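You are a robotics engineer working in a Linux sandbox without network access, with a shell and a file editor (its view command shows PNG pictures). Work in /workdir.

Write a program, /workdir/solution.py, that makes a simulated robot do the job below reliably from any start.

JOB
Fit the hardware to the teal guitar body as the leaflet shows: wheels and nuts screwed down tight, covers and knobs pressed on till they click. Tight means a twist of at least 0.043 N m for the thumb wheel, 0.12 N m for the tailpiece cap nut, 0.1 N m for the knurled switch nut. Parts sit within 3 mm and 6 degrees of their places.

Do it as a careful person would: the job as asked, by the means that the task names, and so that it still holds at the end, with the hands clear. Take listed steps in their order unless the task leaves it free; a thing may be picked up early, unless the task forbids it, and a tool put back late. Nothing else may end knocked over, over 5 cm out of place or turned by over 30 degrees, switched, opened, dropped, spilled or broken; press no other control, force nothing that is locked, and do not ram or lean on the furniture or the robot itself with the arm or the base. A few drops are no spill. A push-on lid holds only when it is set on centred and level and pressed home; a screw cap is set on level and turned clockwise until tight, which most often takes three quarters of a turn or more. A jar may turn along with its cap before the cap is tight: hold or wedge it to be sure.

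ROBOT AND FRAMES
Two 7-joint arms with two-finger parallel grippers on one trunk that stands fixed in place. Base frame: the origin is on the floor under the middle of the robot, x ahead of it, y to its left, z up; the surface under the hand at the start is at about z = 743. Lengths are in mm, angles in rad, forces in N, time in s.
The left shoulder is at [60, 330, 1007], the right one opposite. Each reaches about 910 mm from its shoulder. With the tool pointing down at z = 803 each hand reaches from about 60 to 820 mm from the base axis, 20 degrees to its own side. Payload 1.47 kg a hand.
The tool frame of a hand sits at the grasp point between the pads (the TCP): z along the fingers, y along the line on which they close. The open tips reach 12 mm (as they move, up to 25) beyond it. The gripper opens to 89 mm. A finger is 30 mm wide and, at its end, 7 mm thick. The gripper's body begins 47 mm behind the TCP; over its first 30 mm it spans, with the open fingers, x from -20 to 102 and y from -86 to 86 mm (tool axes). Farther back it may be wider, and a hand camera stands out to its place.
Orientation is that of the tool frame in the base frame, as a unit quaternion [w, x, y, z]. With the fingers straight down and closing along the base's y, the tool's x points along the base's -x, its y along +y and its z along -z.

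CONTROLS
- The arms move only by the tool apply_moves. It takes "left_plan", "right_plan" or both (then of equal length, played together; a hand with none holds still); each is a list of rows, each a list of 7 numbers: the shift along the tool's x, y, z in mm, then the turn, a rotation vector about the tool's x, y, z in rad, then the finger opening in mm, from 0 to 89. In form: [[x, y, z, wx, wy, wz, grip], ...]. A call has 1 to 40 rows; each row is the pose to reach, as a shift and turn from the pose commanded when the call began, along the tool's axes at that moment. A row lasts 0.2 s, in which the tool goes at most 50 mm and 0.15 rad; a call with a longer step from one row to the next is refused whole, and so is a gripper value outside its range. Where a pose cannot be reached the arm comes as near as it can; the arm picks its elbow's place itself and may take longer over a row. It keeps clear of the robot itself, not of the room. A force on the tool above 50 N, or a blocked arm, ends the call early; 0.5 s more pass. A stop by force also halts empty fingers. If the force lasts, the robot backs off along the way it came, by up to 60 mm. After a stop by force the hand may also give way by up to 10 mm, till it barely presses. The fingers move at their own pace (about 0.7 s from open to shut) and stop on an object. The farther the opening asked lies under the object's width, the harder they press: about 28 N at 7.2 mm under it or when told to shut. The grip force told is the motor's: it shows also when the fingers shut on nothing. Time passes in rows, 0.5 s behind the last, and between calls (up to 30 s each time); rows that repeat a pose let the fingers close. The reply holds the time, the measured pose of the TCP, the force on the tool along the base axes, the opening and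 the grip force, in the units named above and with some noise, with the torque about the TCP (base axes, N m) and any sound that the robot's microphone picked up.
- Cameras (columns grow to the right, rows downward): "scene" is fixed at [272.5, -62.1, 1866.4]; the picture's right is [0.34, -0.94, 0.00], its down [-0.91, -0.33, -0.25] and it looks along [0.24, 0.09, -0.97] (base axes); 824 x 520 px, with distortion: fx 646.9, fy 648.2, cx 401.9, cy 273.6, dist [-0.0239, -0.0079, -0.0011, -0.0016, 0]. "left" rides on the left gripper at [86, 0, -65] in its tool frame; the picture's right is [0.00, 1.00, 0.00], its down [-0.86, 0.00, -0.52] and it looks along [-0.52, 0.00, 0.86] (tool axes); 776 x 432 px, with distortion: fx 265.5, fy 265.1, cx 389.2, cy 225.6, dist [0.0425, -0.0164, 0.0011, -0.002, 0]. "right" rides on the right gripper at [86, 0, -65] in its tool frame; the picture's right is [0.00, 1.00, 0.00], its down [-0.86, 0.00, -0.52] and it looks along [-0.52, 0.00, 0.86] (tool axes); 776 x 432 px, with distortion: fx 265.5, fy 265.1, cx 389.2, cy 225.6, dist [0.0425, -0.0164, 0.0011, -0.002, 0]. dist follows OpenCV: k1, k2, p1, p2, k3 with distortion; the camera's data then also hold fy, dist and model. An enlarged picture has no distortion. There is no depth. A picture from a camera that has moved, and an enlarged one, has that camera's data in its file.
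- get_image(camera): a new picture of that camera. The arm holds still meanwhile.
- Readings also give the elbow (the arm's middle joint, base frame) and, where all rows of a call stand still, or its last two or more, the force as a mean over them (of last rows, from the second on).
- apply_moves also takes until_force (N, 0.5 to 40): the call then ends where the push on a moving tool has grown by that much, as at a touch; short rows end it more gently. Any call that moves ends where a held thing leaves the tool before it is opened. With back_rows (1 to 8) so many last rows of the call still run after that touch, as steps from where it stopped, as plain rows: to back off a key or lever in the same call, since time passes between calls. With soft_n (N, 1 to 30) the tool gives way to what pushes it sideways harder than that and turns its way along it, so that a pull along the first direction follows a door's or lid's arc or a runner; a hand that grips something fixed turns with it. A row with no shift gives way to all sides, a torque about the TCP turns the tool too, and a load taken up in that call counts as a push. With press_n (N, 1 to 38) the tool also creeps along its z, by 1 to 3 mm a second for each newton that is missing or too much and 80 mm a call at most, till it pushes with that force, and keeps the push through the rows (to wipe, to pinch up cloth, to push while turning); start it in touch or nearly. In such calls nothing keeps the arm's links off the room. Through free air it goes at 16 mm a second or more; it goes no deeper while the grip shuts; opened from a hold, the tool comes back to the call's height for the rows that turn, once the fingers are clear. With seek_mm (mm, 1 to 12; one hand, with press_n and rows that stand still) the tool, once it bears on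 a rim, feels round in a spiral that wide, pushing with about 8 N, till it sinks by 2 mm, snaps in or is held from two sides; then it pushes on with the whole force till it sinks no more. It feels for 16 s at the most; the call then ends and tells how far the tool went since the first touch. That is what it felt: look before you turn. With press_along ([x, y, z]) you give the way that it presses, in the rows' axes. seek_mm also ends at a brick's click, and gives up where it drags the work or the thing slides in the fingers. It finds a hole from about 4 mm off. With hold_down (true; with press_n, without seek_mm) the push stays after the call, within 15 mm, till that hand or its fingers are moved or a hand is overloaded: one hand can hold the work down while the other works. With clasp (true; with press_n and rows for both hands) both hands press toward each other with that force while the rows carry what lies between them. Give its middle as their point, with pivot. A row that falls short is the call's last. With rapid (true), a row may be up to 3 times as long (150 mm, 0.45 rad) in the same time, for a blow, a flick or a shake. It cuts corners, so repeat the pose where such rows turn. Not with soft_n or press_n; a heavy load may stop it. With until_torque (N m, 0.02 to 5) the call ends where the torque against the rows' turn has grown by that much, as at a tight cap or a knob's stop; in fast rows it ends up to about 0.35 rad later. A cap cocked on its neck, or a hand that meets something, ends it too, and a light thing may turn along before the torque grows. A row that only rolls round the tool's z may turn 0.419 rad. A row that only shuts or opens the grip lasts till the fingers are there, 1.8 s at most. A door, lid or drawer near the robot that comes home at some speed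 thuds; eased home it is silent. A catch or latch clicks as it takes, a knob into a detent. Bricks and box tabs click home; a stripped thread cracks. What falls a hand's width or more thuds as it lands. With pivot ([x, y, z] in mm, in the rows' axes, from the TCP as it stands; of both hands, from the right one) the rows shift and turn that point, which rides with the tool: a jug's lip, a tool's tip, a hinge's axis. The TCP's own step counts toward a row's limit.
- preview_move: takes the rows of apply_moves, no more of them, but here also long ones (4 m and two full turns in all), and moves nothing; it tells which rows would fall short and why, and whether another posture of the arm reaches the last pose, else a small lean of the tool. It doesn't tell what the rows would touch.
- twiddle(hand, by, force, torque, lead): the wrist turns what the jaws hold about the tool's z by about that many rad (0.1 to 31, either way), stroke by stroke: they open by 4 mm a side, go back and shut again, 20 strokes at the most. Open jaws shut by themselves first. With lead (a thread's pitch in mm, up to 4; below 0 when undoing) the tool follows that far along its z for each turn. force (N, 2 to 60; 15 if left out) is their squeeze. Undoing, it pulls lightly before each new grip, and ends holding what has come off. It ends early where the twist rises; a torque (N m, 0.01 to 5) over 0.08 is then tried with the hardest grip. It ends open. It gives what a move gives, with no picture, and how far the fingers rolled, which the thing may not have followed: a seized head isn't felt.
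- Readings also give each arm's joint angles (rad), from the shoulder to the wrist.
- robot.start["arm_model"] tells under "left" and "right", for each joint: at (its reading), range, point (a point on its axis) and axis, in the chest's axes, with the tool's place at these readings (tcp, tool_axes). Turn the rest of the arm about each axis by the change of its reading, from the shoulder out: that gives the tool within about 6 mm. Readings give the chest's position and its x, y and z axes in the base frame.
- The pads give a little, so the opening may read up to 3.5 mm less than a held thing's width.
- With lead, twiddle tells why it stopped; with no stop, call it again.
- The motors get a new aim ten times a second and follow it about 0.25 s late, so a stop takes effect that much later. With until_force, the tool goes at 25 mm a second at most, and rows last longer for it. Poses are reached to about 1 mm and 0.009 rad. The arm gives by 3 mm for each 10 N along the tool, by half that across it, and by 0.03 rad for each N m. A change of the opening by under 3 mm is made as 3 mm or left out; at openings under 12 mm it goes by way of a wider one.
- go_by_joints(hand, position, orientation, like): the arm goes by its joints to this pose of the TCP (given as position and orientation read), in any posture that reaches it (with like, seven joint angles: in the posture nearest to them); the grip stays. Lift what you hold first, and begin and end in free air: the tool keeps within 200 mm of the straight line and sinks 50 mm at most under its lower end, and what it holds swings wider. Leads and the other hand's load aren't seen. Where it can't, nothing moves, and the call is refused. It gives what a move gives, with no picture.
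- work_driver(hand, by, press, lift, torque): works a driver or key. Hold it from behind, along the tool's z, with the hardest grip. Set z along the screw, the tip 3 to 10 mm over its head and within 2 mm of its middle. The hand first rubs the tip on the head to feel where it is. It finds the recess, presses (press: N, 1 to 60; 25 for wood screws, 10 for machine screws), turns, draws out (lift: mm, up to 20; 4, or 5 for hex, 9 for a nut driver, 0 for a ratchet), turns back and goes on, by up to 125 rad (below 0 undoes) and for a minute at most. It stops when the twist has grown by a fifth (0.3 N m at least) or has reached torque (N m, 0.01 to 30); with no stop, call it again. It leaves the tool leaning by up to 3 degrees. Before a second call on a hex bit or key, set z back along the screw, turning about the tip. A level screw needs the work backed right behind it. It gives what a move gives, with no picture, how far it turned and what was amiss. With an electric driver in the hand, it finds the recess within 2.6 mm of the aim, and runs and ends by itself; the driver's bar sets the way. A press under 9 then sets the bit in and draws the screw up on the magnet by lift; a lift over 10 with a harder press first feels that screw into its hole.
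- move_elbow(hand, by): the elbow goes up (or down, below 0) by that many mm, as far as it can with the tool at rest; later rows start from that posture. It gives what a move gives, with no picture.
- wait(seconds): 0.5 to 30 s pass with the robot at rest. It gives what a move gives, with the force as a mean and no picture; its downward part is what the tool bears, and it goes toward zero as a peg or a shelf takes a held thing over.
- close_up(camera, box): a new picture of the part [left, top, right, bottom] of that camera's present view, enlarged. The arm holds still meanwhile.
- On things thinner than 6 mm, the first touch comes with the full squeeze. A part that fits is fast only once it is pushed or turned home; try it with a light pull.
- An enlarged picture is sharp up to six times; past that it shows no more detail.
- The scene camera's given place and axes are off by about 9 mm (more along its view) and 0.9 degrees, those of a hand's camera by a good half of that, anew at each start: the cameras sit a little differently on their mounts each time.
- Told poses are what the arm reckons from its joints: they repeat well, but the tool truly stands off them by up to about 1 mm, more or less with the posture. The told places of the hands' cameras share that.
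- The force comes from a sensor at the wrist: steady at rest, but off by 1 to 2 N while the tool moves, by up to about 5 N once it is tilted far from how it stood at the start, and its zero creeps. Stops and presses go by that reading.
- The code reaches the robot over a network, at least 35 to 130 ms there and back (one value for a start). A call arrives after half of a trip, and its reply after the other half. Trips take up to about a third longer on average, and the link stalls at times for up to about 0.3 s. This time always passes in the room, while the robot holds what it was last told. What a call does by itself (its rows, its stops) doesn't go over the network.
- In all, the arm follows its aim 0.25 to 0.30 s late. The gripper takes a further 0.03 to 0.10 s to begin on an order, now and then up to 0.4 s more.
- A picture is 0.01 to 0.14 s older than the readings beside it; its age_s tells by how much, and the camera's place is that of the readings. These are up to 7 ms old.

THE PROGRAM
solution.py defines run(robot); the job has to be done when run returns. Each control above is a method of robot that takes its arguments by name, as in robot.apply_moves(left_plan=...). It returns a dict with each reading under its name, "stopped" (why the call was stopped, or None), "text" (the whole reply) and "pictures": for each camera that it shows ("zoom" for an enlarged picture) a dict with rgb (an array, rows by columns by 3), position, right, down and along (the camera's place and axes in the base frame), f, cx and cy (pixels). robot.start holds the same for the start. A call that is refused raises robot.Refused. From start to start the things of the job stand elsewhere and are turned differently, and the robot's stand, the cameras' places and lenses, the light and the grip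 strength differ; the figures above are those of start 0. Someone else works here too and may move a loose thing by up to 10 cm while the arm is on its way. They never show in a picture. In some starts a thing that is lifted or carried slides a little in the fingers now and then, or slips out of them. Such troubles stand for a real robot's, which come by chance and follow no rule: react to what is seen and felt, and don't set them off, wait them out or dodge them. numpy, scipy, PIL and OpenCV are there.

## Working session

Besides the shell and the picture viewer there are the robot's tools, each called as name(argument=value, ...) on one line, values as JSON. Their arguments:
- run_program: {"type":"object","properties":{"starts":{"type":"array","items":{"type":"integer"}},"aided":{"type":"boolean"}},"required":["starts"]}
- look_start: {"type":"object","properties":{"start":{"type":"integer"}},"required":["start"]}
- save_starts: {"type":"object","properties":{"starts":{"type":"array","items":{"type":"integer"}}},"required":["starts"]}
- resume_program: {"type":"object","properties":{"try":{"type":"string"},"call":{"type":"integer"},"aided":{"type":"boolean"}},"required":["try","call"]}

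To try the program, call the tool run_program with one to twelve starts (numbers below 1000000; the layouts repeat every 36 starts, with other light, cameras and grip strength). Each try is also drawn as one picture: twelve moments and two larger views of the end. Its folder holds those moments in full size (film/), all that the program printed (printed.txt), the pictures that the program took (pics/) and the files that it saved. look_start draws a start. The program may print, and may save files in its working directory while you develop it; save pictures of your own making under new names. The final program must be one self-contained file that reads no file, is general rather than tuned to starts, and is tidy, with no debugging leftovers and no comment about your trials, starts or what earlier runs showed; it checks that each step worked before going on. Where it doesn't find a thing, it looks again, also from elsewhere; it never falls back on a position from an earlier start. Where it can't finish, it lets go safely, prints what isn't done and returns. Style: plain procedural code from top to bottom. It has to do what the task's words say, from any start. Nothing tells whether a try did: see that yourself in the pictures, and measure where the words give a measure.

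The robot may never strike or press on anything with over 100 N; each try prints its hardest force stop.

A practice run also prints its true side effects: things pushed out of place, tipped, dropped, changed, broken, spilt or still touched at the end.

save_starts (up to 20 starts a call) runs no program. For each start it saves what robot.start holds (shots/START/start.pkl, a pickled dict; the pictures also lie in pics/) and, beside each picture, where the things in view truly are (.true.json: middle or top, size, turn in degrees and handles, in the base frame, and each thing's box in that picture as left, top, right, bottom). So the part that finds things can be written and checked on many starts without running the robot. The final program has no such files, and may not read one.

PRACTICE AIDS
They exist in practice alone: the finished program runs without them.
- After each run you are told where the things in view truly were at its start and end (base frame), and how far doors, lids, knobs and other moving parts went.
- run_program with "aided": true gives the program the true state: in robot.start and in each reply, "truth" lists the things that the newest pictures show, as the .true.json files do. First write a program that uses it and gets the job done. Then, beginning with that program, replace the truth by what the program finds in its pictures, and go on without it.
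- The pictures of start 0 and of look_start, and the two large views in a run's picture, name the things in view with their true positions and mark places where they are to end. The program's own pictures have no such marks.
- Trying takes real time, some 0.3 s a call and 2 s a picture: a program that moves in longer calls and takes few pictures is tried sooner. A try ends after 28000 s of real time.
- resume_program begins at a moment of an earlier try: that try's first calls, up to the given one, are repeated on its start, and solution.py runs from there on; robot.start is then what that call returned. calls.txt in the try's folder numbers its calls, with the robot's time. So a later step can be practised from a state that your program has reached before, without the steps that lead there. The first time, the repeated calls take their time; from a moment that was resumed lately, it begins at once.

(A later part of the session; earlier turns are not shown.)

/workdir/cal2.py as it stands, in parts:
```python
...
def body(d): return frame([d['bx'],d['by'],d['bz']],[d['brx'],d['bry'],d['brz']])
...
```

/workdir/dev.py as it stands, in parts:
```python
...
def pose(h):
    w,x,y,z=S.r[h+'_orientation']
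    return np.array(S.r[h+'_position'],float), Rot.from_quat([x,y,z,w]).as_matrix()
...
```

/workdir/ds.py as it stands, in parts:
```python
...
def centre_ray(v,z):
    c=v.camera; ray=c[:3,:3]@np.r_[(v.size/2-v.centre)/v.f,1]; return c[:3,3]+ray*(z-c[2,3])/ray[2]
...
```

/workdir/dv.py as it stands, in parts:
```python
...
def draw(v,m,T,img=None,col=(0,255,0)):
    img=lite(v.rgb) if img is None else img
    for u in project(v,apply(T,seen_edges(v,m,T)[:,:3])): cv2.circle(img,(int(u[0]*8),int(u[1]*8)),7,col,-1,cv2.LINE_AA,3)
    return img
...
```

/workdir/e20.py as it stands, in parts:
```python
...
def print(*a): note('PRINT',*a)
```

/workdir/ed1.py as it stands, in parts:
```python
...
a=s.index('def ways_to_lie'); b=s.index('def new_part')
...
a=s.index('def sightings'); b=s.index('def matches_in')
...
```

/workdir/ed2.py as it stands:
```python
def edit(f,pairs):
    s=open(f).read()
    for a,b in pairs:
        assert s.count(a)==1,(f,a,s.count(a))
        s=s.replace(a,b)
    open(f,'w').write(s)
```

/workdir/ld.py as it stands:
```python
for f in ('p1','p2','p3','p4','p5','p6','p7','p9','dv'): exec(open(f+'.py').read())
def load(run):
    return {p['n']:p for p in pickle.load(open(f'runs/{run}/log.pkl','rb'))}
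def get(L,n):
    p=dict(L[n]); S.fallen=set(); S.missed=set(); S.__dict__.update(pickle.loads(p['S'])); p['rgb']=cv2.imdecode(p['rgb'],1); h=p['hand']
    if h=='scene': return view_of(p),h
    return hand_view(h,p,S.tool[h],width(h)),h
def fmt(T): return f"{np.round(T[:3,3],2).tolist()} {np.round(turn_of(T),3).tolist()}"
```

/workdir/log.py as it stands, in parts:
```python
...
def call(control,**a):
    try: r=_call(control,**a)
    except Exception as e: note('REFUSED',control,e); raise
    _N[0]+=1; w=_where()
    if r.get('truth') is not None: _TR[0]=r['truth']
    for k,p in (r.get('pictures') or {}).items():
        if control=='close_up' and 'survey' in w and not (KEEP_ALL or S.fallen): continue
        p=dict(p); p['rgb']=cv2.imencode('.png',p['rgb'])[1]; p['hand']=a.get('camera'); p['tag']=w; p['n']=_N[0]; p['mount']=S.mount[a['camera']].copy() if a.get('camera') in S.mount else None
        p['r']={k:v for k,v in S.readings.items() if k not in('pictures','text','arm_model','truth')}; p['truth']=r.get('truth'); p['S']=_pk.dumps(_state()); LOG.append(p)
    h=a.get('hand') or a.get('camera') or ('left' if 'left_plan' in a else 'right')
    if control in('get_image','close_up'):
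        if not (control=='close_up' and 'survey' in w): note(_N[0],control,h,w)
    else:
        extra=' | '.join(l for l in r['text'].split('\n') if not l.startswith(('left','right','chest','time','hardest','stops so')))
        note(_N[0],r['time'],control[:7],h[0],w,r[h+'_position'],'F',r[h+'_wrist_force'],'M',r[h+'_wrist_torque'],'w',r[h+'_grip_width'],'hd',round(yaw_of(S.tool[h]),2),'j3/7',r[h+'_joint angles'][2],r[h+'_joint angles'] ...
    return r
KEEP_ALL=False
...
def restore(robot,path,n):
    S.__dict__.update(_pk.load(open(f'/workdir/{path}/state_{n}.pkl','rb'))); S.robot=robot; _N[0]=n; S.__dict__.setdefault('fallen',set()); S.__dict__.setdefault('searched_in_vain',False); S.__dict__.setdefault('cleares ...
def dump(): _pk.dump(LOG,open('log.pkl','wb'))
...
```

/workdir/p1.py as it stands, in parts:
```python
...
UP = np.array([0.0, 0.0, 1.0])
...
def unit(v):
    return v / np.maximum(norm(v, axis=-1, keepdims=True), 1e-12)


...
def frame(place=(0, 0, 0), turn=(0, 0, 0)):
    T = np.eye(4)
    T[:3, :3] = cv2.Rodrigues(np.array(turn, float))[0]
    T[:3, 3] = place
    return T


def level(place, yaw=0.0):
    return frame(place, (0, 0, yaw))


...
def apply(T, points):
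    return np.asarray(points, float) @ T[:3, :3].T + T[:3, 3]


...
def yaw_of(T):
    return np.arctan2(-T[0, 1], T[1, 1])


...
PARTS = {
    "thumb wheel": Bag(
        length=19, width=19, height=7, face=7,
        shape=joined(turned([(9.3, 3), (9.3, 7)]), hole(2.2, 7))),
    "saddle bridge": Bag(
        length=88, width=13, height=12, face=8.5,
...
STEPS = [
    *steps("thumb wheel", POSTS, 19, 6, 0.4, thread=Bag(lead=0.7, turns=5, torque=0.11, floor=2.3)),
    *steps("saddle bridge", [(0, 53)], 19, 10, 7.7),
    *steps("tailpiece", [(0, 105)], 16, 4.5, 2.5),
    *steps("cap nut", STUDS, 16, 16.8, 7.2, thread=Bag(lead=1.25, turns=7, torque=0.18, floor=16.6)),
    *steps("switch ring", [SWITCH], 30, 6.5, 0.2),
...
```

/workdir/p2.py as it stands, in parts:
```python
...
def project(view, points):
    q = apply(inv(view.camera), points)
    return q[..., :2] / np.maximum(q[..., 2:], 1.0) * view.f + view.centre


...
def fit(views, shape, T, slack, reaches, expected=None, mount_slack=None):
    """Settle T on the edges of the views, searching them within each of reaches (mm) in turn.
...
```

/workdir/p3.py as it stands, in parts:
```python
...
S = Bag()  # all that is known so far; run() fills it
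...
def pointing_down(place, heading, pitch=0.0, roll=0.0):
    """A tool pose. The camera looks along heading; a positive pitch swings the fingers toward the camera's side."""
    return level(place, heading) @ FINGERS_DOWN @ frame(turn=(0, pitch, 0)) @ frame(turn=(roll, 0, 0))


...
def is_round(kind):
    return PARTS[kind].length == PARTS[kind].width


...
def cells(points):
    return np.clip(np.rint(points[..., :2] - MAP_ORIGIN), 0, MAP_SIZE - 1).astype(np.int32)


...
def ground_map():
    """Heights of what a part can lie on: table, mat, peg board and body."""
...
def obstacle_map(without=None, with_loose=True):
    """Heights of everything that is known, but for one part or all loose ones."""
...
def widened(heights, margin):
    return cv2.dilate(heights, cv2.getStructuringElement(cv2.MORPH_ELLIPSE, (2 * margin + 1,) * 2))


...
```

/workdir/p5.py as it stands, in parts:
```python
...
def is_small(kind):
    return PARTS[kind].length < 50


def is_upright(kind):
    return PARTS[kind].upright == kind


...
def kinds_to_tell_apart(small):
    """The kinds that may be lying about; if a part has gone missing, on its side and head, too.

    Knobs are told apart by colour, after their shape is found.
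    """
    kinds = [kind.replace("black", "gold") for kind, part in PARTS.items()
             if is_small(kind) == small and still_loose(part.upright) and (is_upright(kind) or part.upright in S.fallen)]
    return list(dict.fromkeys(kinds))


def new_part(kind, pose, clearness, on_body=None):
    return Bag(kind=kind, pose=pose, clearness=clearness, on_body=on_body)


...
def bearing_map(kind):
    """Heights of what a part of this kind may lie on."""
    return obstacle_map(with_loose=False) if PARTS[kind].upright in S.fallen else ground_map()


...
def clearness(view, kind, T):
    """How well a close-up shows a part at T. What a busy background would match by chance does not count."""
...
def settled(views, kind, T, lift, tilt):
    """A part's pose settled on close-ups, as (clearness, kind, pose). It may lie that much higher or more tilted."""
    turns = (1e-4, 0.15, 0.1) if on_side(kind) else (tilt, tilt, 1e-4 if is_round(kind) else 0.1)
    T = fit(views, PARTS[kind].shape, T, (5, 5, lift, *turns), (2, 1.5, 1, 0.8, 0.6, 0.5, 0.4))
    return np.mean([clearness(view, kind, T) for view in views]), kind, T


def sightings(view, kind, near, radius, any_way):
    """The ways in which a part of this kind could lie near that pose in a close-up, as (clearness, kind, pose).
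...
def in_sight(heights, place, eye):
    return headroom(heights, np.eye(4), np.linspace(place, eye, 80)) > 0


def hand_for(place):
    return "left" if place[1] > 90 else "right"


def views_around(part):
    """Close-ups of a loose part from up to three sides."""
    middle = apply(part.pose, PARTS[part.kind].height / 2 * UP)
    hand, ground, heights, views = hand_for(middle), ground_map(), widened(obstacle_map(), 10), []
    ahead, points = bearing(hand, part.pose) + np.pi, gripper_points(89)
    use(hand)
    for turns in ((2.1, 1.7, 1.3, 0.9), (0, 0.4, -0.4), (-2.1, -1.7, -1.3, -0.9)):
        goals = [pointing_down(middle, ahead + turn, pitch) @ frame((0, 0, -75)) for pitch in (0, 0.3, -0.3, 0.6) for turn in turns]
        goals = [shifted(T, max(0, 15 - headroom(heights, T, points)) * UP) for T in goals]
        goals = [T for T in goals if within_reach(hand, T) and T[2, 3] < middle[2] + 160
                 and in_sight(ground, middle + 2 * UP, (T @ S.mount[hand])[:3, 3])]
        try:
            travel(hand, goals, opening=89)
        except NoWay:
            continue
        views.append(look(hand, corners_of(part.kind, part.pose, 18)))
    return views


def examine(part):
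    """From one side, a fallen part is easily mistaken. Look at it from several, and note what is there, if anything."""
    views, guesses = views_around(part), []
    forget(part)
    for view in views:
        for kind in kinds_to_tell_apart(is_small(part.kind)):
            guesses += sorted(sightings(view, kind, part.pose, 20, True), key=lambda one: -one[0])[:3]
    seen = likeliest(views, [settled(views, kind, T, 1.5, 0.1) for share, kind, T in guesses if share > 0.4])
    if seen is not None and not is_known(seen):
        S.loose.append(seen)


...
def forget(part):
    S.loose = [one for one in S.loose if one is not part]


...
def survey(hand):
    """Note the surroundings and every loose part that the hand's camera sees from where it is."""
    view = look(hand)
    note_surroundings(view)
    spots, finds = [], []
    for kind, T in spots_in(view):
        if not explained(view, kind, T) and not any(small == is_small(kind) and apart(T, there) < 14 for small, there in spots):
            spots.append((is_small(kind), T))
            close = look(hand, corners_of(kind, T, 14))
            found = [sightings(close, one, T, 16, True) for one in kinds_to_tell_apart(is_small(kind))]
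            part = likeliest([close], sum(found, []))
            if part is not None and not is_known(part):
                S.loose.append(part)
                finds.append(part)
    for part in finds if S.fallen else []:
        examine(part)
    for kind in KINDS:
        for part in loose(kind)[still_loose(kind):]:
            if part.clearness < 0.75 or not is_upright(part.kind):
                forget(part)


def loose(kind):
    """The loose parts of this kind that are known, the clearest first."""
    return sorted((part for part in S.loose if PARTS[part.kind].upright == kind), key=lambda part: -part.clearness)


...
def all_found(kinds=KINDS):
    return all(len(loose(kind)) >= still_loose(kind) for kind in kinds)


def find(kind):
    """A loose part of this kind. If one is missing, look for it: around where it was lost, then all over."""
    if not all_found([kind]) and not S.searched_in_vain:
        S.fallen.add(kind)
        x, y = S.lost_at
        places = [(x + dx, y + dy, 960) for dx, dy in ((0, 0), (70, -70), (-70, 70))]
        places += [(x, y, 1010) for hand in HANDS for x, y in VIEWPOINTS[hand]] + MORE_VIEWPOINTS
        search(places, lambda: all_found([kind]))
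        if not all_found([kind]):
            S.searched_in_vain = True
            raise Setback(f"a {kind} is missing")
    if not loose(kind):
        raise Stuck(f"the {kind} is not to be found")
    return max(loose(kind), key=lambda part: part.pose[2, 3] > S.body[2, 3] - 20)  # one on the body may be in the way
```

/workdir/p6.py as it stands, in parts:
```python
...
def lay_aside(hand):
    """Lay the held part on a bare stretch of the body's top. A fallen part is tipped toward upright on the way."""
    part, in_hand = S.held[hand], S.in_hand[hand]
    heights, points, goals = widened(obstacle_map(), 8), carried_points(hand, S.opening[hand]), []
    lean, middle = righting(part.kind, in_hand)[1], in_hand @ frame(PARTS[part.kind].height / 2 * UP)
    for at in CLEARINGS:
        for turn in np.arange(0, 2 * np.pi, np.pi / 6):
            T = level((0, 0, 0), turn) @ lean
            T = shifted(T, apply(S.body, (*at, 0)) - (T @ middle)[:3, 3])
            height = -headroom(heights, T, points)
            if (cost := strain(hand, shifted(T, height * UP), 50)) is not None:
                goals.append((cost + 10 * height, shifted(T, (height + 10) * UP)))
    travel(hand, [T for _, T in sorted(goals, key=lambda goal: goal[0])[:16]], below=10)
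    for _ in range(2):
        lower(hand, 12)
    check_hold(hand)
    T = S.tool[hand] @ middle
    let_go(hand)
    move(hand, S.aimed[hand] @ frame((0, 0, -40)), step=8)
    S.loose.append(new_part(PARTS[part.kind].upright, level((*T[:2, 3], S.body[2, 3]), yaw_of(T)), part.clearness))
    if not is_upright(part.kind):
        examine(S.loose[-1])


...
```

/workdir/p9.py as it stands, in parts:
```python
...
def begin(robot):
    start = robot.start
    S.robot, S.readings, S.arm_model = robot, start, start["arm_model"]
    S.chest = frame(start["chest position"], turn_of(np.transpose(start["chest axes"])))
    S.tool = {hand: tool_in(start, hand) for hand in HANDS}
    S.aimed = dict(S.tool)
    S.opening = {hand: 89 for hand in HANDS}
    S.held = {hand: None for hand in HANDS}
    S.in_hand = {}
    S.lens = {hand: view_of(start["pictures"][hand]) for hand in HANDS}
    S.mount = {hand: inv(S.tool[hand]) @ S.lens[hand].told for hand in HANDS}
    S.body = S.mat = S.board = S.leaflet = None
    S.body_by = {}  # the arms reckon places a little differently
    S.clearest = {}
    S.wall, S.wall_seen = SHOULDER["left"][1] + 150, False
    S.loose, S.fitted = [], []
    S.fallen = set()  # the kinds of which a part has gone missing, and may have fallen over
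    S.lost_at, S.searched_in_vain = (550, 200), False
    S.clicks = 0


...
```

```bash
cd /workdir && cat > rs <<'EOF'
#!/bin/bash
# ./rs RUN [width] : story of the recoveries
grep -h "RESULT\|^DROP\|PRINT\|> examine\|> approach\|> see_again\|Trace" runs/$1/trace.txt | sed 's/np.float64//g; s/tailpiece cap/cap/g; s/\(\.[0-9]\)[0-9]*,/\1,/g' | cut -c1-${2:-230}
EOF
chmod +x rs; cat tmp/o24.txt | cut -c1-200; ./rs 032_start9; ./rs 032_start3 | head -70
```

```text
30 targets; mean time 0.7336666666666666
thumb wheel 4 [0.83 0.84 0.9 ]
saddle bridge 2 [0.96 0.96 0.96]
tailpiece 1 [0.71 0.71 0.71]
cap nut 5 [0.94 0.95 1.  ]
switch ring 2 [0.96 0.96 0.97]
switch nut 2 [0.92 0.92 0.92]
pickup 3 [0.94 0.95 1.  ]
cover 4 [0.96 0.97 1.  ]
gold knob 4 [0.95 0.96 0.98]
black knob 3 [0.83 0.85 0.92]
241 empty
   > approach black knob left cost 1 pitch 0 opening 39 [480.2, 434.6, 739.19] [0.0, 0.0, 0.0]
   > see_again black knob change 0.62 clear 0.99 [480.7, 434.6, 739.47] [0.0, 0.0, -0.0]
   > see_again black knob change 0.41 clear 0.99 [480.6, 434.2, 739.46] [0.0, 0.0, 0.0]
DROP black knob tilt 0 dist 32 at [426.0, 186.0, 792.0] body [-63. 206.   7.]
   > examine black knob on its side 0.54 [273.2, 116.7, 739.16] [0.0, 0.0, -1.486] => [] TRUTH []
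   > examine black knob 1.00 [424.9, 186.0, 784.52] [0.0, -0.0, -0.0] => [('black knob', (0.93), '[425.0, 186.6, 784.8] [0.0, 0.0, -0.0]')] TRUTH [('black knob', [426.0, 186.0, 792.0], 0, -134.0)]
   > examine black knob on its side 0.64 [452.6, -9.9, 784.53] [-0.0, -0.0, -3.13] => [] TRUTH []
   > approach black knob right cost 2 pitch 0 opening 39 [425.0, 186.6, 784.8] [0.0, 0.0, -0.0]
   > see_again black knob change 1.58 clear 0.98 [426.3, 185.9, 784.58] [-0.0, 0.0, 0.0]
   > see_again black knob change 0.24 clear 0.98 [426.2, 186.1, 784.59] [-0.0, 0.0, 0.0]
RESULT black knob ok 142 s calls 182 268 tilt 0 dist 32 at [426.0, 186.0, 792.0] body [-63. 206.   7.]
   > approach cap nut left cost 1 pitch 0 opening 30.9 [392.8, 308.1, 739.27] [0.0, 0.0, -0.0]
   > see_again cap nut change 0.69 clear 1.00 [392.2, 307.9, 739.4] [0.0, 0.0, 0.0]
   > see_again cap nut change 0.56 clear 1.00 [392.2, 307.4, 739.58] [-0.0, 0.0, -0.0]
DROP cap nut tilt 0 dist 23 at [463.0, 109.0, 792.0] body [-26. 129.   7.]
   > examine black knob on its side 0.55 [537.9, 274.5, 739.18] [-0.0, -0.0, -0.035] => [('switch nut', (0.92), '[521.0, 286.5, 752.33] [0.0, 0.0, -0.0]')] TRUTH [('knurled switch nut', [521.0, 287.0, 756.0], 0, -90.0)]
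   > examine black knob on its side 0.62 [249.5, 101.8, 739.19] [0.0, -0.0, 1.6] => [('black knob on its side', (0.72), '[274.5, 88.4, 739.17] [-0.0, -0.0, -1.527]')] TRUTH []
   > examine black knob on its side 0.72 [274.5, 88.4, 739.17] [-0.0, -0.0, -1.527] => [] TRUTH []
   > examine cap nut 0.97 [462.7, 108.8, 784.64] [0.0, 0.0, 0.0] => [('cap nut', (0.82), '[462.6, 109.0, 784.87] [0.0, 0.0, 0.0]')] TRUTH [('cap nut', [463.0, 109.0, 792.0], 0, 113.0)]
   > approach cap nut right cost 1 pitch 0 opening 30.9 [462.6, 109.0, 784.87] [0.0, 0.0, 0.0]
   > see_again cap nut change 1.65 clear 0.98 [464.0, 108.5, 784.91] [-0.0, 0.0, -0.0]
   > see_again cap nut change 0.12 clear 1.00 [463.9, 108.5, 784.85] [-0.0, 0.0, -0.0]
RESULT cap nut ok 181 s calls 284 380 tilt 0 dist 23 at [463.0, 109.0, 792.0] body [-26. 129.   7.]
   > approach black knob left cost 1 pitch 0 opening 39 [369.5, 319.7, 739.98] [0.0, -0.0, 0.0]
   > see_again black knob change 2.52 clear 0.98 [367.3, 320.6, 739.3] [-0.0, 0.0, 0.0]
   > see_again black knob change 0.40 clear 0.98 [367.3, 320.8, 739.63] [0.0, 0.0, -0.0]
DROP black knob tilt 0 dist 33 at [439.0, 156.0, 747.0] body [-99. 276. -38.]
   > examine black knob 1.00 [437.2, 156.2, 738.92] [-0.0, 0.0, 0.0] => [('black knob', (0.86), '[437.9, 156.3, 739.62] [0.0, -0.0, -0.0]')] TRUTH [('thumb wheel', [448.0, 195.0, 743.0], 0, 124.0), ('black knob', [439.0, 156.0, 74
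   > examine black knob on its side 0.53 [244.0, 54.9, 738.93] [0.0, 0.0, -1.152] => [] TRUTH []
   > approach black knob right cost 2 pitch 0 opening 39 [437.9, 156.3, 739.62] [0.0, -0.0, -0.0]
   > see_again black knob change 1.73 clear 0.97 [438.2, 154.8, 740.39] [-0.0, -0.0, 0.0]
   > see_again black knob change 0.48 clear 0.99 [437.9, 154.9, 740.68] [-0.0, -0.0, 0.0]
RESULT black knob ok 110 s calls 204 275 tilt 0 dist 33 at [439.0, 156.0, 747.0] body [-99. 276. -38.]
   > approach cap nut right cost 2 pitch 0 opening 30.9 [400.3, 240.8, 740.02] [0.0, 0.0, 0.0]
   > see_again cap nut change 1.06 clear 1.00 [399.3, 240.5, 740.2] [0.0, 0.0, -0.0]
   > see_again cap nut change 0.68 clear 1.00 [398.6, 240.5, 740.2] [0.0, 0.0, -0.0]
DROP cap nut tilt 86 dist 16 at [457.0, 118.0, 751.0] body [-83. 239. -34.]
   > examine tailpiece 0.52 [273.2, 182.0, 738.98] [0.0, 0.0, -0.01] => [] TRUTH []
   > examine cap nut on its side 0.54 [455.3, 118.0, 741.96] [-0.0, -0.0, -2.53] => [] TRUTH [('cap nut', [457.0, 118.0, 751.0], 86, -64.0)]
   > examine cap nut on its side 0.58 [248.1, -19.2, 738.92] [-0.0, 0.0, 1.912] => [] TRUTH []
   > examine black knob on its side 0.54 [322.3, 2.2, 738.95] [-0.0, -0.0, -1.268] => [] TRUTH []
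   > examine black knob on its side 0.54 [323.9, -2.8, 740.05] [-0.0, 0.0, 1.847] => [] TRUTH []
   > examine black knob on its side 0.53 [278.4, -17.2, 740.03] [-0.0, -0.0, -1.299] => [] TRUTH []
   > examine cap nut on its side 0.75 [455.9, 117.9, 741.99] [-0.0, -0.0, -2.53] => [] TRUTH [('cap nut', [457.0, 118.0, 751.0], 86, -64.0)]
   > examine cap nut on its side 0.58 [454.3, 116.4, 741.98] [-0.1, -0.0, -2.553] => [] TRUTH [('cap nut', [457.0, 118.0, 751.0], 86, -64.0)]
   > examine black knob on its side 0.56 [323.2, 110.3, 738.92] [-0.0, 0.0, 1.645] => [('black knob on its side', (0.55), '[302.5, 109.5, 738.92] [0.0, -0.0, 1.613]')] TRUTH []
   > examine black knob on its side 0.55 [302.5, 109.5, 738.92] [0.0, -0.0, 1.613] => [] TRUTH []
   > examine black knob on its side 0.54 [591.4, 170.5, 738.94] [0.0, 0.0, -1.48] => [('switch nut', (0.84), '[581.6, 186.6, 753.1] [0.0, 0.0, 0.0]')] TRUTH [('knurled switch nut', [582.0, 188.0, 756.0], 0, -85.0)]
   > examine black knob on its side 0.54 [302.0, 180.3, 738.92] [0.0, -0.0, 1.821] => [('black knob on its side', (0.54), '[314.2, 183.2, 738.93] [-0.0, 0.0, 1.853]')] TRUTH []
   > examine black knob on its side 0.54 [314.2, 183.2, 738.93] [-0.0, 0.0, 1.853] => [] TRUTH [('cap nut', [351.0, 166.0, 747.0], 0, -108.0)]
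   > examine black knob on its side 0.53 [582.2, 260.3, 738.94] [-0.0, 0.0, 1.629] => [('switch ring', (0.99), '[577.7, 236.3, 755.1] [0.0, -0.0, 0.0]')] TRUTH [('switch ring', [577.0, 238.0, 756.0], 0, -85.0)]
   > examine black knob on its side 0.65 [236.1, -41.1, 740.05] [0.0, 0.0, -2.129] => [] TRUTH []
   > examine black knob on its side 0.55 [274.3, -136.7, 740.05] [0.0, 0.0, -1.732] => [('black knob on its side', (0.52), '[299.6, -139.2, 740.03] [-0.0, 0.0, 1.42]')] TRUTH []
   > examine black knob on its side 0.52 [299.6, -139.2, 740.03] [-0.0, 0.0, 1.42] => [] TRUTH []
   > examine black knob on its side 0.56 [325.8, -24.2, 740.05] [-0.0, -0.0, -1.366] => [] TRUTH []
   > examine cap nut on its side 0.57 [263.5, -37.9, 740.05] [-0.0, -0.0, -1.365] => [] TRUTH []
   > examine cap nut on its side 0.65 [457.7, 118.5, 741.96] [-0.0, 0.0, 0.603] => [] TRUTH [('cap nut', [457.0, 118.0, 751.0], 86, -64.0)]
   > examine black knob on its side 0.57 [230.5, -0.5, 738.94] [0.0, -0.0, 1.971] => [] TRUTH []
   > examine cap nut on its side 0.60 [455.5, 116.2, 741.92] [-0.1, -0.0, -2.531] => [] TRUTH [('cap nut', [457.0, 118.0, 751.0], 86, -64.0)]
   > examine black knob on its side 0.54 [320.5, 177.8, 738.94] [0.0, 0.0, -1.315] => [] TRUTH [('cap nut', [351.0, 166.0, 747.0], 0, -108.0)]
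   > examine black knob on its side 0.58 [364.4, -14.9, 784.35] [0.0, 0.0, -1.624] => [] TRUTH []
   > examine black knob on its side 0.60 [245.1, 310.5, 738.94] [0.0, -0.0, 1.559] => [] TRUTH []
   > examine black knob on its side 0.56 [384.3, -54.9, 785.43] [0.0, -0.0, 1.563] => [] TRUTH []
PRINT a cap nut is missing
   > approach cap nut right cost 0 pitch 0 opening 30.9 [352.7, 163.0, 739.98] [-0.0, 0.0, -0.0]
   > see_again cap nut change 2.88 clear 1.00 [350.9, 165.2, 740.25] [-0.0, 0.0, 0.0]
   > see_again cap nut change 0.49 clear 1.00 [350.4, 165.0, 740.15] [-0.0, -0.0, 0.0]
RESULT cap nut ok 1652 s calls 290 1182 tilt 86 dist 16 at [457.0, 118.0, 751.0] body [-83. 239. -34.]
```

```bash
cd /workdir && grep -n "views_around\|examine" runs/032_start3/trace.txt | grep -v "apply_m" | sed -n 11,42p | cut -c1-110; grep "views_around\|examine" runs/032_start9/trace.txt | grep -v "apply_m" | sed -n 1,32p | cut -c1-110
```

```text
161:   > views_around 3
162:   > examine black knob on its side 0.54 [322.35, 2.24, 738.95] [-0.001, -0.002, -1.268] => [] TRUTH []
168:   > views_around 3
169:   > examine black knob on its side 0.54 [323.9, -2.84, 740.05] [-0.002, 0.002, 1.847] => [] TRUTH []
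173:   > views_around 3
174:   > examine black knob on its side 0.53 [278.42, -17.28, 740.03] [-0.001, -0.001, -1.299] => [] TRUTH []
181:   > views_around 3
182:   > examine cap nut on its side 0.75 [455.97, 117.93, 741.99] [-0.082, -0.025, -2.53] => [] TRUTH [('tail
190:   > views_around 3
191:   > examine cap nut on its side 0.58 [454.31, 116.41, 741.98] [-0.115, -0.035, -2.553] => [] TRUTH [('tai
195:   > views_around 3
196:   > examine black knob on its side 0.56 [323.27, 110.36, 738.92] [-0.008, 0.007, 1.645] => [('black knob 
200:   > views_around 3
201:   > examine black knob on its side 0.55 [302.51, 109.53, 738.92] [0.012, -0.012, 1.613] => [] TRUTH []
206:   > views_around 3
207:   > examine black knob on its side 0.54 [591.48, 170.57, 738.94] [0.08, 0.089, -1.48] => [('switch nut', 
213:   > views_around 3
214:   > examine black knob on its side 0.54 [302.03, 180.33, 738.92] [0.015, -0.012, 1.821] => [('black knob 
218:   > views_around 3
219:   > examine black knob on its side 0.54 [314.27, 183.2, 738.93] [-0.003, 0.002, 1.853] => [] TRUTH [('tai
225:   > views_around 3
226:   > examine black knob on its side 0.53 [582.25, 260.38, 738.94] [-0.003, 0.003, 1.629] => [('switch ring
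233:   > views_around 3
234:   > examine black knob on its side 0.65 [236.18, -41.1, 740.05] [0.004, 0.002, -2.129] => [] TRUTH []
238:738 1280.3 go_by_j r swing_elbow<use<views_around<examine [490.1, -165.8, 1020.3] F [0.8, -0.5, -0.3] M [0
242:   > views_around 3
243:   > examine black knob on its side 0.55 [274.38, -136.72, 740.05] [0.0, 0.0, -1.732] => [('black knob on 
245:746 1302.2 go_by_j r swing_elbow<use<views_around<examine [490.4, -166.0, 1020.1] F [0.8, -0.4, -0.4] M [0
249:   > views_around 3
250:   > examine black knob on its side 0.52 [299.64, -139.24, 740.03] [-0.005, 0.005, 1.42] => [] TRUTH []
258:   > views_around 3
259:   > examine black knob on its side 0.56 [325.85, -24.29, 740.05] [-0.0, -0.0, -1.366] => [] TRUTH []
   > views_around 3
   > examine black knob on its side 0.54 [273.2, 116.76, 739.16] [0.007, 0.007, -1.486] => [] TRUTH []
228 324.7 go_by_j l swing_elbow<use<views_around<examine [488.9, 165.1, 1020.1] F [0.0, 0.2, 0.1] M [-0.04, 0.
   > views_around 3
   > examine black knob 1.00 [424.99, 186.07, 784.52] [0.0, -0.0, -0.0] => [('black knob', np.float64(0.93), '
   > views_around 3
   > examine black knob on its side 0.64 [452.68, -9.98, 784.53] [-0.019, -0.001, -3.13] => [] TRUTH []
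   > views_around 3
   > examine black knob on its side 0.55 [537.91, 274.52, 739.18] [-0.004, -0.087, -0.035] => [('switch nut', 
   > views_around 3
   > examine black knob on its side 0.62 [249.59, 101.89, 739.19] [0.005, -0.005, 1.6] => [('black knob on its
   > views_around 3
   > examine black knob on its side 0.72 [274.58, 88.49, 739.17] [-0.005, -0.005, -1.527] => [] TRUTH []
   > views_around 3
   > examine cap nut 0.97 [462.78, 108.82, 784.64] [0.0, 0.0, 0.0] => [('cap nut', np.float64(0.82), '[462.61,
```

```bash
cd /workdir && cat > t39.py <<'EOF'
# replay examine: python t39.py RUN [index ...] ; with indices draws them
exec(open('ld.py').read()); exec(open('ds.py').read())
def groups(L):
    ns=[n for n in L if 'views_around' in L[n]['tag']]; G=[]; last=None
    for n in ns:
        get(L,n); v,h=get(L,n); c=centre_ray(v,ground_map()[tuple(cells(v.tool[:3,3]))]+8)
        key=[id(0),len(S.loose)]
        if G and len(G[-1])<3 and n-G[-1][-1]<=3: G[-1].append(n)
        else: G.append([n])
    return G
def middle(vs):
    A=np.zeros((3,3)); b=np.zeros(3)
    for v in vs:
        d=unit(v.camera[:3,:3]@np.r_[(v.size/2-v.centre)/v.f,1]); P=np.eye(3)-np.outer(d,d); A+=P; b+=P@v.camera[:3,3]
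    return np.linalg.lstsq(A,b)[0]
def crop(v,im,p,half=20,px=300):
    c=project(v,p); k=v.f/norm(v.camera[:3,3]-p)*half; s=px/2/k
    return cv2.warpAffine(im,np.array([[s,0,px/2-c[0]*s],[0,s,px/2-c[1]*s]]),(px,px))
if __name__=='__main__':
    L=load(sys.argv[1]); ims=[]; pick=list(map(int,sys.argv[2:]))
    for i,g in enumerate(groups(L)):
        if pick and i not in pick: continue
        vs=[get(L,n)[0] for n in g]; p=middle(vs); part=min(S.loose,key=lambda q:norm(q.pose[:2,3]-p[:2]))
        tr={t['name']:(t['centre'],t['tilt'],t['yaw']) for n in g for t in L[n]['truth'] or [] if norm(np.array(t['centre'][:2])-p[:2])<22}
        if not pick: print(i,g,part.kind,part.pose[:3,3].round(),tr); continue
        guesses=[]
        for view in vs:
            for kind in kinds_to_tell_apart(is_small(part.kind)): guesses+=sorted(sightings(view,kind,part.pose,20,True),key=lambda o:-o[0])[:3]
        print(i,g,tr)
        for o in sorted(guesses,key=lambda o:-o[0])[:5]: print('   single',round(o[0],2),o[1],fmt(o[2]))
        F=sorted([settled(vs,k,T,1.5,.1) for s,k,T in guesses if s>.4],key=lambda o:-o[0])
        for o in F[:4]: print('   joint',round(o[0],2),o[1],fmt(o[2]),[round(clearness(v,o[1],o[2]),2) for v in vs])
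        o=F[0] if F else (0,part.kind,part.pose)
        row=[crop(v,draw(v,PARTS[o[1]].shape,o[2]),apply(part.pose,(0,0,8)),px=400) for v in vs]
        ims.append(np.hstack(row+[0*row[0]]*(3-len(row))))
    if ims: cv2.imwrite('tmp/a.png',np.vstack(ims))
EOF
OMP_NUM_THREADS=1 python t39.py 032_start3 | grep -i "cap nut':" | cut -c1-200
```

```text
3 [351, 353, 355] cap nut on its side [455. 118. 742.] {'tailpiece cap nut': ([457.0, 118.0, 751.0], 86, -64.0)}
8 [476, 478, 480] cap nut on its side [456. 118. 742.] {'tailpiece cap nut': ([457.0, 118.0, 751.0], 86, -64.0)}
9 [537, 539, 541] cap nut on its side [454. 116. 742.] {'tailpiece cap nut': ([457.0, 118.0, 751.0], 86, -64.0)}
21 [872, 874, 876] cap nut on its side [458. 119. 742.] {'tailpiece cap nut': ([457.0, 118.0, 751.0], 86, -64.0)}
23 [919, 921, 923] cap nut on its side [456. 116. 742.] {'tailpiece cap nut': ([457.0, 118.0, 751.0], 86, -64.0)}
```

```bash
cd /workdir && OMP_NUM_THREADS=1 python t39.py 032_start3 3 9 | cut -c1-200
```

```text
3 [351, 353, 355] {'tailpiece cap nut': ([457.0, 118.0, 751.0], 86, -64.0)}
   single 0.68 cap nut on its side [455.61, 117.81, 742.2] [-0.163, -0.049, -2.529]
   single 0.68 cap nut on its side [460.27, 121.05, 741.95] [-0.026, 0.063, 0.629]
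   single 0.67 cap nut on its side [460.25, 121.04, 741.96] [-0.023, 0.064, 0.624]
   single 0.61 cap nut on its side [458.28, 118.46, 742.01] [-0.015, 0.048, 0.611]
   single 0.61 cap nut on its side [456.36, 117.41, 742.1] [-0.086, -0.026, -2.532]
   joint 0.51 cap nut on its side [458.06, 119.05, 742.65] [-0.015, 0.049, 0.609] [np.float64(0.66), 0.39, 0.5]
   joint 0.5 cap nut on its side [455.27, 117.26, 743.01] [-0.17, -0.053, -2.548] [np.float64(0.64), 0.3, np.float64(0.56)]
   joint 0.5 cap nut on its side [455.26, 117.26, 743.01] [-0.171, -0.053, -2.548] [np.float64(0.63), 0.3, np.float64(0.56)]
   joint 0.49 cap nut on its side [455.36, 117.17, 742.98] [-0.164, -0.073, -2.544] [np.float64(0.64), 0.29, 0.55]
9 [537, 539, 541] {'tailpiece cap nut': ([457.0, 118.0, 751.0], 86, -64.0)}
   single 0.68 cap nut on its side [460.58, 121.1, 741.95] [-0.02, 0.067, 0.619]
   single 0.63 cap nut on its side [458.12, 118.56, 742.12] [-0.018, 0.052, 0.626]
   single 0.62 cap nut on its side [456.23, 117.47, 742.04] [-0.093, -0.028, -2.532]
   single 0.62 cap nut on its side [457.21, 118.18, 741.88] [-0.088, 0.047, 2.096]
   single 0.61 cap nut on its side [460.61, 121.07, 741.94] [-0.027, 0.065, 0.63]
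   joint 0.51 cap nut on its side [457.87, 119.0, 742.58] [-0.024, 0.07, 0.623] [np.float64(0.6), 0.33, 0.61]
   joint 0.49 cap nut on its side [455.42, 117.29, 743.24] [-0.169, -0.052, -2.559] [np.float64(0.6), 0.31, np.float64(0.56)]
   joint 0.49 cap nut on its side [455.45, 117.29, 743.22] [-0.167, -0.053, -2.557] [np.float64(0.59), 0.31, np.float64(0.55)]
   joint 0.45 cap nut on its side [460.32, 120.79, 742.34] [-0.029, 0.07, 0.615] [0.49, 0.22, np.float64(0.63)]
```

View /workdir/tmp/a.png

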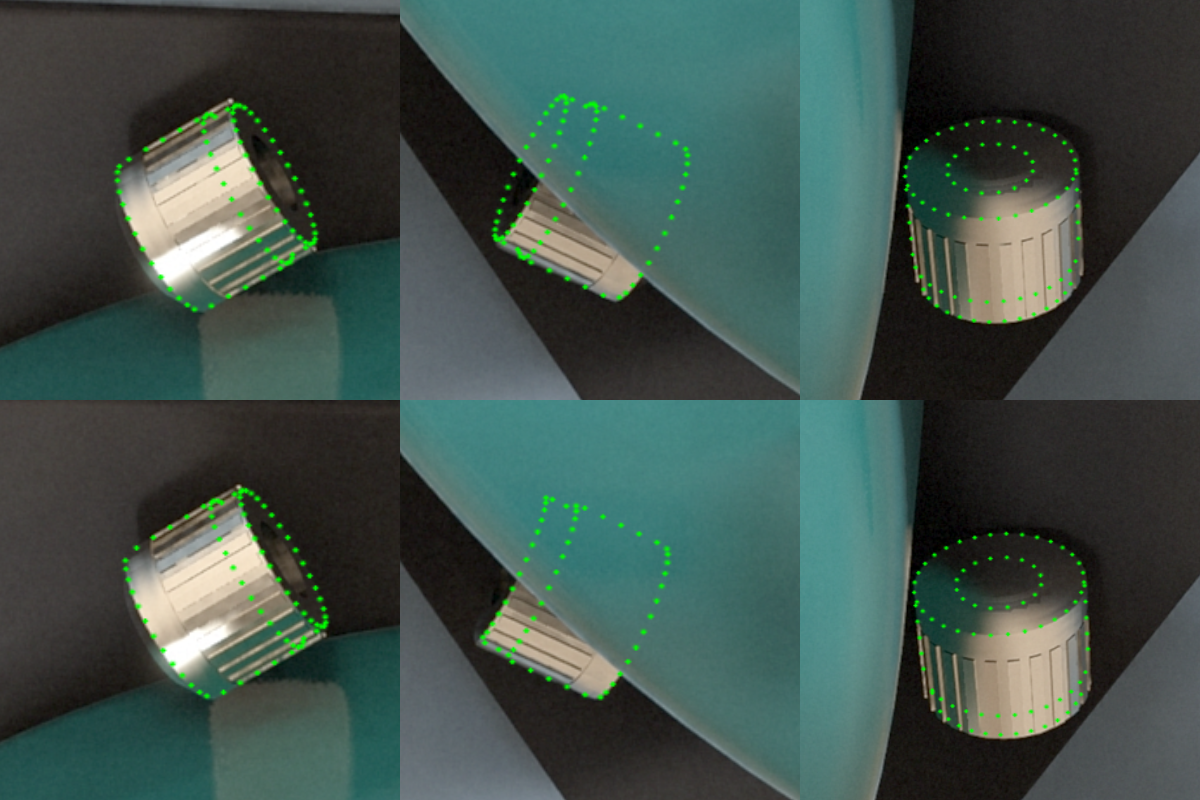

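```bash
cd /workdir && cat > ed3.py <<'EOF'
from ed2 import edit
edit('p5.py',[
('''    """The kinds that may be lying about; if a part has gone missing, on its side and head, too.
''','''    """The kinds that may be lying about; one that has gone missing on its side and head, too.
'''),
('part.upright in S.fallen)]','part.upright == S.missing)]'),
('if PARTS[kind].upright in S.fallen else','if PARTS[kind].upright == S.missing else'),
('''    middle = apply(part.pose, PARTS[part.kind].height / 2 * UP)
    hand, ground, heights, views = hand_for(middle), ground_map(), widened(obstacle_map(), 10), []
''','''    middle = apply(part.pose, PARTS[part.kind].height / 2 * UP)
    hand, ground, heights, views = hand_for(middle), widened(ground_map(), 7), widened(obstacle_map(), 10), []
'''),
('''    for turns in ((2.1, 1.7, 1.3, 0.9), (0, 0.4, -0.4), (-2.1, -1.7, -1.3, -0.9)):
        goals = [pointing_down(middle, ahead + turn, pitch) @ frame((0, 0, -75)) for pitch in (0, 0.3, -0.3, 0.6) for turn in turns]
''','''    for turns in ((2.1, 1.7, 2.5, 1.3), (0, 0.4, -0.4, 0.8, -0.8), (-2.1, -1.7, -2.5, -1.3)):
        goals = [pointing_down(middle, ahead + turn, pitch) @ frame((0, 0, -75)) for pitch in (0, -0.3, 0.3, 0.6) for turn in turns]
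'''),
('in_sight(ground, middle + 2 * UP, (T','in_sight(ground, part.pose[:3, 3] + 4 * UP, (T'),
('''    for part in finds if S.fallen else []:
        examine(part)
''','''    if S.missing:
        for part in finds:
            forget(part)
        for part in sorted(finds, key=lambda part: -part.clearness):
            if not all_found([S.missing]) or part.clearness > 0.75:
                examine(part)
'''),
('''    views, guesses = views_around(part), []
    forget(part)
''','''    views, guesses = views_around(part), []
'''),
('        S.fallen.add(kind)\n','        S.missing = kind\n'),
])
edit('p6.py',[('''    S.loose.append(new_part(PARTS[part.kind].upright, level((*T[:2, 3], S.body[2, 3]), yaw_of(T)), part.clearness))
    if not is_upright(part.kind):
        examine(S.loose[-1])
''','''    laid = new_part(PARTS[part.kind].upright, level((*T[:2, 3], S.body[2, 3]), yaw_of(T)), part.clearness)
    if is_upright(part.kind):
        S.loose.append(laid)
    else:
        S.missing = laid.kind
        examine(laid)
''')])
edit('p9.py',[('''    S.fallen = set()  # the kinds of which a part has gone missing, and may have fallen over
''','''    S.missing = None  # the kind of the part that last went missing; it may have fallen over
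''')])
edit('log.py',[("(KEEP_ALL or S.fallen)","(KEEP_ALL or S.missing)"),("S.__dict__.setdefault('fallen',set())","S.__dict__.setdefault('missing',None)")])
edit('ld.py',[("S.fallen=set(); S.missed=set(); S.__dict__.update(pickle.loads(p['S']));","S.fallen=set(); S.missing=None; S.__dict__.update(pickle.loads(p['S'])); S.missing=S.missing or (STEPS[len(S.fitted)].kind if S.fallen else None);")])
EOF
python ed3.py; cat > t40.py <<'EOF'
exec(open('t39.py').read().split("if __name__")[0])
def per_view(vs,k,T,sl):
    out=[]
    for v in vs:
        T1=fit([v],PARTS[k].shape,T,(sl,sl,sl,1e-4,.01,1e-4 if is_round(k) else .01),(1,.7,.5,.4)); out.append(clearness(v,k,T1))
    return out
run=sys.argv[1]; L=load(run)
for i,g in enumerate(groups(L)):
    vs=[get(L,n)[0] for n in g]; p=middle(vs); part=min(S.loose,key=lambda q:norm(q.pose[:2,3]-p[:2]))
    tr={t['name']:(t['tilt'],t['yaw']) for n in g for t in L[n]['truth'] or [] if norm(np.array(t['centre'][:2])-p[:2])<22}
    S.missing=PARTS[part.kind].upright; guesses=[]
    for view in vs:
        for kind in kinds_to_tell_apart(is_small(part.kind)): guesses+=sorted(sightings(view,kind,part.pose,20,True),key=lambda o:-o[0])[:3]
    F=sorted([settled(vs,k,T,1.5,.1) for s,k,T in guesses if s>.4],key=lambda o:-o[0])[:4]
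    G=sorted([(np.mean(per_view(vs,k,T,.4)),s,k,T) for s,k,T in F],key=lambda o:-o[0])
    print(i,part.kind,round(part.clearness,2),tr,'|',F and (round(F[0][0],2),F[0][1],round(yaw_of(F[0][2]),1)),'|',G and (round(G[0][0],2),G[0][2],round(yaw_of(G[0][3]),1),np.round(per_view(vs,G[0][2],G[0][3],.4),2).tolist()),flush=True)
EOF
export OMP_NUM_THREADS=1; (python t40.py 032_start9 > tmp/o1.txt 2>&1 &); timeout 560 python t40.py 032_start3 2>&1 | sed 's/np.float64//g' | cut -c1-220; sed 's/np.float64//g' tmp/o1.txt | cut -c1-220
```

```text
0 black knob 1.0 {'black knob': (0, 36.0)} | ((0.86), 'gold knob', (0.0)) | ((0.94), 'gold knob', (0.0), [0.97, 0.92, 0.91])
1 black knob on its side 0.53 {} | ((0.36), 'gold knob on its head', (-0.0)) | ((0.4), 'gold knob on its head', (-0.0), [0.34, 0.42, 0.45])
2 tailpiece 0.52 {} | ((0.34), 'cover', (0.0)) | ((0.38), 'cover', (0.0), [0.37, 0.45, 0.33])
3 cap nut on its side 0.54 {'tailpiece cap nut': (86, -64.0)} | ((0.51), 'cap nut on its side', (0.6)) | ((0.53), 'cap nut on its side', (-2.5), [0.64, 0.25, 0.69])
4 cap nut on its side 0.58 {} | ((0.38), 'cap nut on its side', (0.0)) | ((0.35), 'switch nut', (-0.0), [0.36, 0.32, 0.35])
5 black knob on its side 0.54 {} | ((0.3), 'gold knob on its side', (-3.1)) | ((0.29), 'gold knob on its side', (-3.1), [0.01, 0.37, 0.49])
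6 black knob on its side 0.54 {} | ((0.35), 'gold knob on its side', (3.1)) | ((0.36), 'gold knob on its side', (3.1), [0.01, 0.48, 0.58])
7 black knob on its side 0.53 {} | ((0.39), 'gold knob on its side', (3.1)) | ((0.39), 'gold knob on its side', (2.0), [0.39, 0.37, 0.4])
8 cap nut on its side 0.75 {'tailpiece cap nut': (86, -64.0)} | ((0.45), 'cap nut on its side', (-2.5)) | ((0.47), 'cap nut on its side', (-2.5), [0.69, 0.3, 0.43])
9 cap nut on its side 0.58 {'tailpiece cap nut': (86, -64.0)} | ((0.51), 'cap nut on its side', (0.6)) | ((0.51), 'cap nut on its side', (-2.6), [0.64, 0.33, 0.56])
10 black knob on its side 0.56 {} | ((0.35), 'cap nut', (-0.0)) | ((0.34), 'gold knob on its side', (0.0), [0.57, 0.45, 0.0])
11 black knob on its side 0.55 {} | ((0.35), 'gold knob on its head', (0.0)) | ((0.38), 'gold knob on its head', (0.0), [0.46, 0.35, 0.34])
12 black knob on its side 0.54 {'knurled switch nut': (0, -85.0)} | ((0.39), 'switch nut', (-0.0)) | ((0.42), 'switch nut', (-0.0), [0.7, 0.25, 0.3])
13 black knob on its side 0.54 {} | ((0.37), 'gold knob on its side', (-1.5)) | ((0.38), 'gold knob on its side', (-0.2), [0.4, 0.31, 0.44])
14 black knob on its side 0.54 {} | ((0.39), 'cap nut', (0.0)) | ((0.42), 'cap nut', (0.0), [0.42, 0.42, 0.41])
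15 black knob on its side 0.53 {} | ((0.3), 'switch ring', (0.0)) | ((0.31), 'switch ring', (0.0), [0.26, 0.18, 0.47])
16 black knob on its side 0.65 {} | ((0.35), 'gold knob on its head', (0.0)) | ((0.39), 'gold knob on its head', (0.0), [0.44, 0.36, 0.36])
17 black knob on its side 0.55 {} | ((0.46), 'gold knob on its head', (0.0)) | ((0.5), 'gold knob on its head', (0.0), [0.49, 0.51, 0.5])
18 black knob on its side 0.52 {} | ((0.45), 'gold knob on its side', (-0.0)) | ((0.42), 'gold knob on its side', (-0.0), [0.26, 0.48, 0.52])
19 black knob on its side 0.56 {} | ((0.33), 'switch ring', (-0.0)) | ((0.34), 'gold knob on its side', (0.0), [0.01, 0.36, 0.65])
20 cap nut on its side 0.57 {} | ((0.35), 'thumb wheel', (0.0)) | ((0.37), 'switch ring', (0.0), [0.38, 0.31, 0.41])
21 cap nut on its side 0.65 {'tailpiece cap nut': (86, -64.0)} | ((0.49), 'cap nut on its side', (0.6)) | ((0.51), 'cap nut on its side', (0.6), [0.6, 0.4, 0.53])
22 black knob on its side 0.57 {} | ((0.37), 'gold knob on its side', (0.0)) | ((0.41), 'gold knob on its head', (-0.0), [0.47, 0.41, 0.35])
23 cap nut on its side 0.6 {'tailpiece cap nut': (86, -64.0)} | ((0.5), 'cap nut on its side', (-2.6)) | ((0.49), 'cap nut on its side', (0.6), [0.57, 0.34, 0.57])
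24 black knob on its side 0.54 {} | ((0.34), 'gold knob on its side', (-3.1)) | ((0.32), 'gold knob on its side', (-3.1), [0.59, 0.33, 0.04])
25 black knob on its side 0.58 {} | [] | []
26 black knob on its side 0.6 {} | ((0.37), 'gold knob on its side', (-0.0)) | ((0.36), 'gold knob on its side', (2.2), [0.37, 0.19, 0.51])
27 black knob on its side 0.56 {} | [] | []
0 black knob on its side 0.54 {} | ((0.35), 'gold knob on its side', (-3.1)) | ((0.31), 'gold knob on its side', (-3.1), [0.5, 0.41, 0.0])
1 black knob 1.0 {'black knob': (0, -134.0)} | ((0.93), 'gold knob', (-0.0)) | ((0.96), 'gold knob', (-0.0), [0.98, 0.95, 0.94])
2 black knob on its side 0.64 {} | ((0.24), 'gold knob on its side', (3.1)) | ((0.25), 'gold knob on its side', (3.1), [0.16, 0.09, 0.48])
3 black knob on its side 0.55 {'knurled switch nut': (0, -90.0)} | ((0.42), 'switch nut', (-0.0)) | ((0.47), 'switch nut', (-0.0), [0.64, 0.4, 0.36])
4 black knob on its side 0.62 {} | ((0.42), 'gold knob on its side', (3.1)) | ((0.46), 'gold knob on its side', (3.1), [0.54, 0.44, 0.4])
5 black knob on its side 0.72 {} | ((0.33), 'gold knob on its side', (0.0)) | ((0.33), 'gold knob on its side', (0.0), [0.0, 0.5, 0.49])
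6 cap nut 0.97 {'tailpiece cap nut': (0, 113.0)} | ((0.82), 'cap nut', (0.0)) | ((1.0), 'cap nut', (0.0), [1.0, 1.0, 1.0])
```

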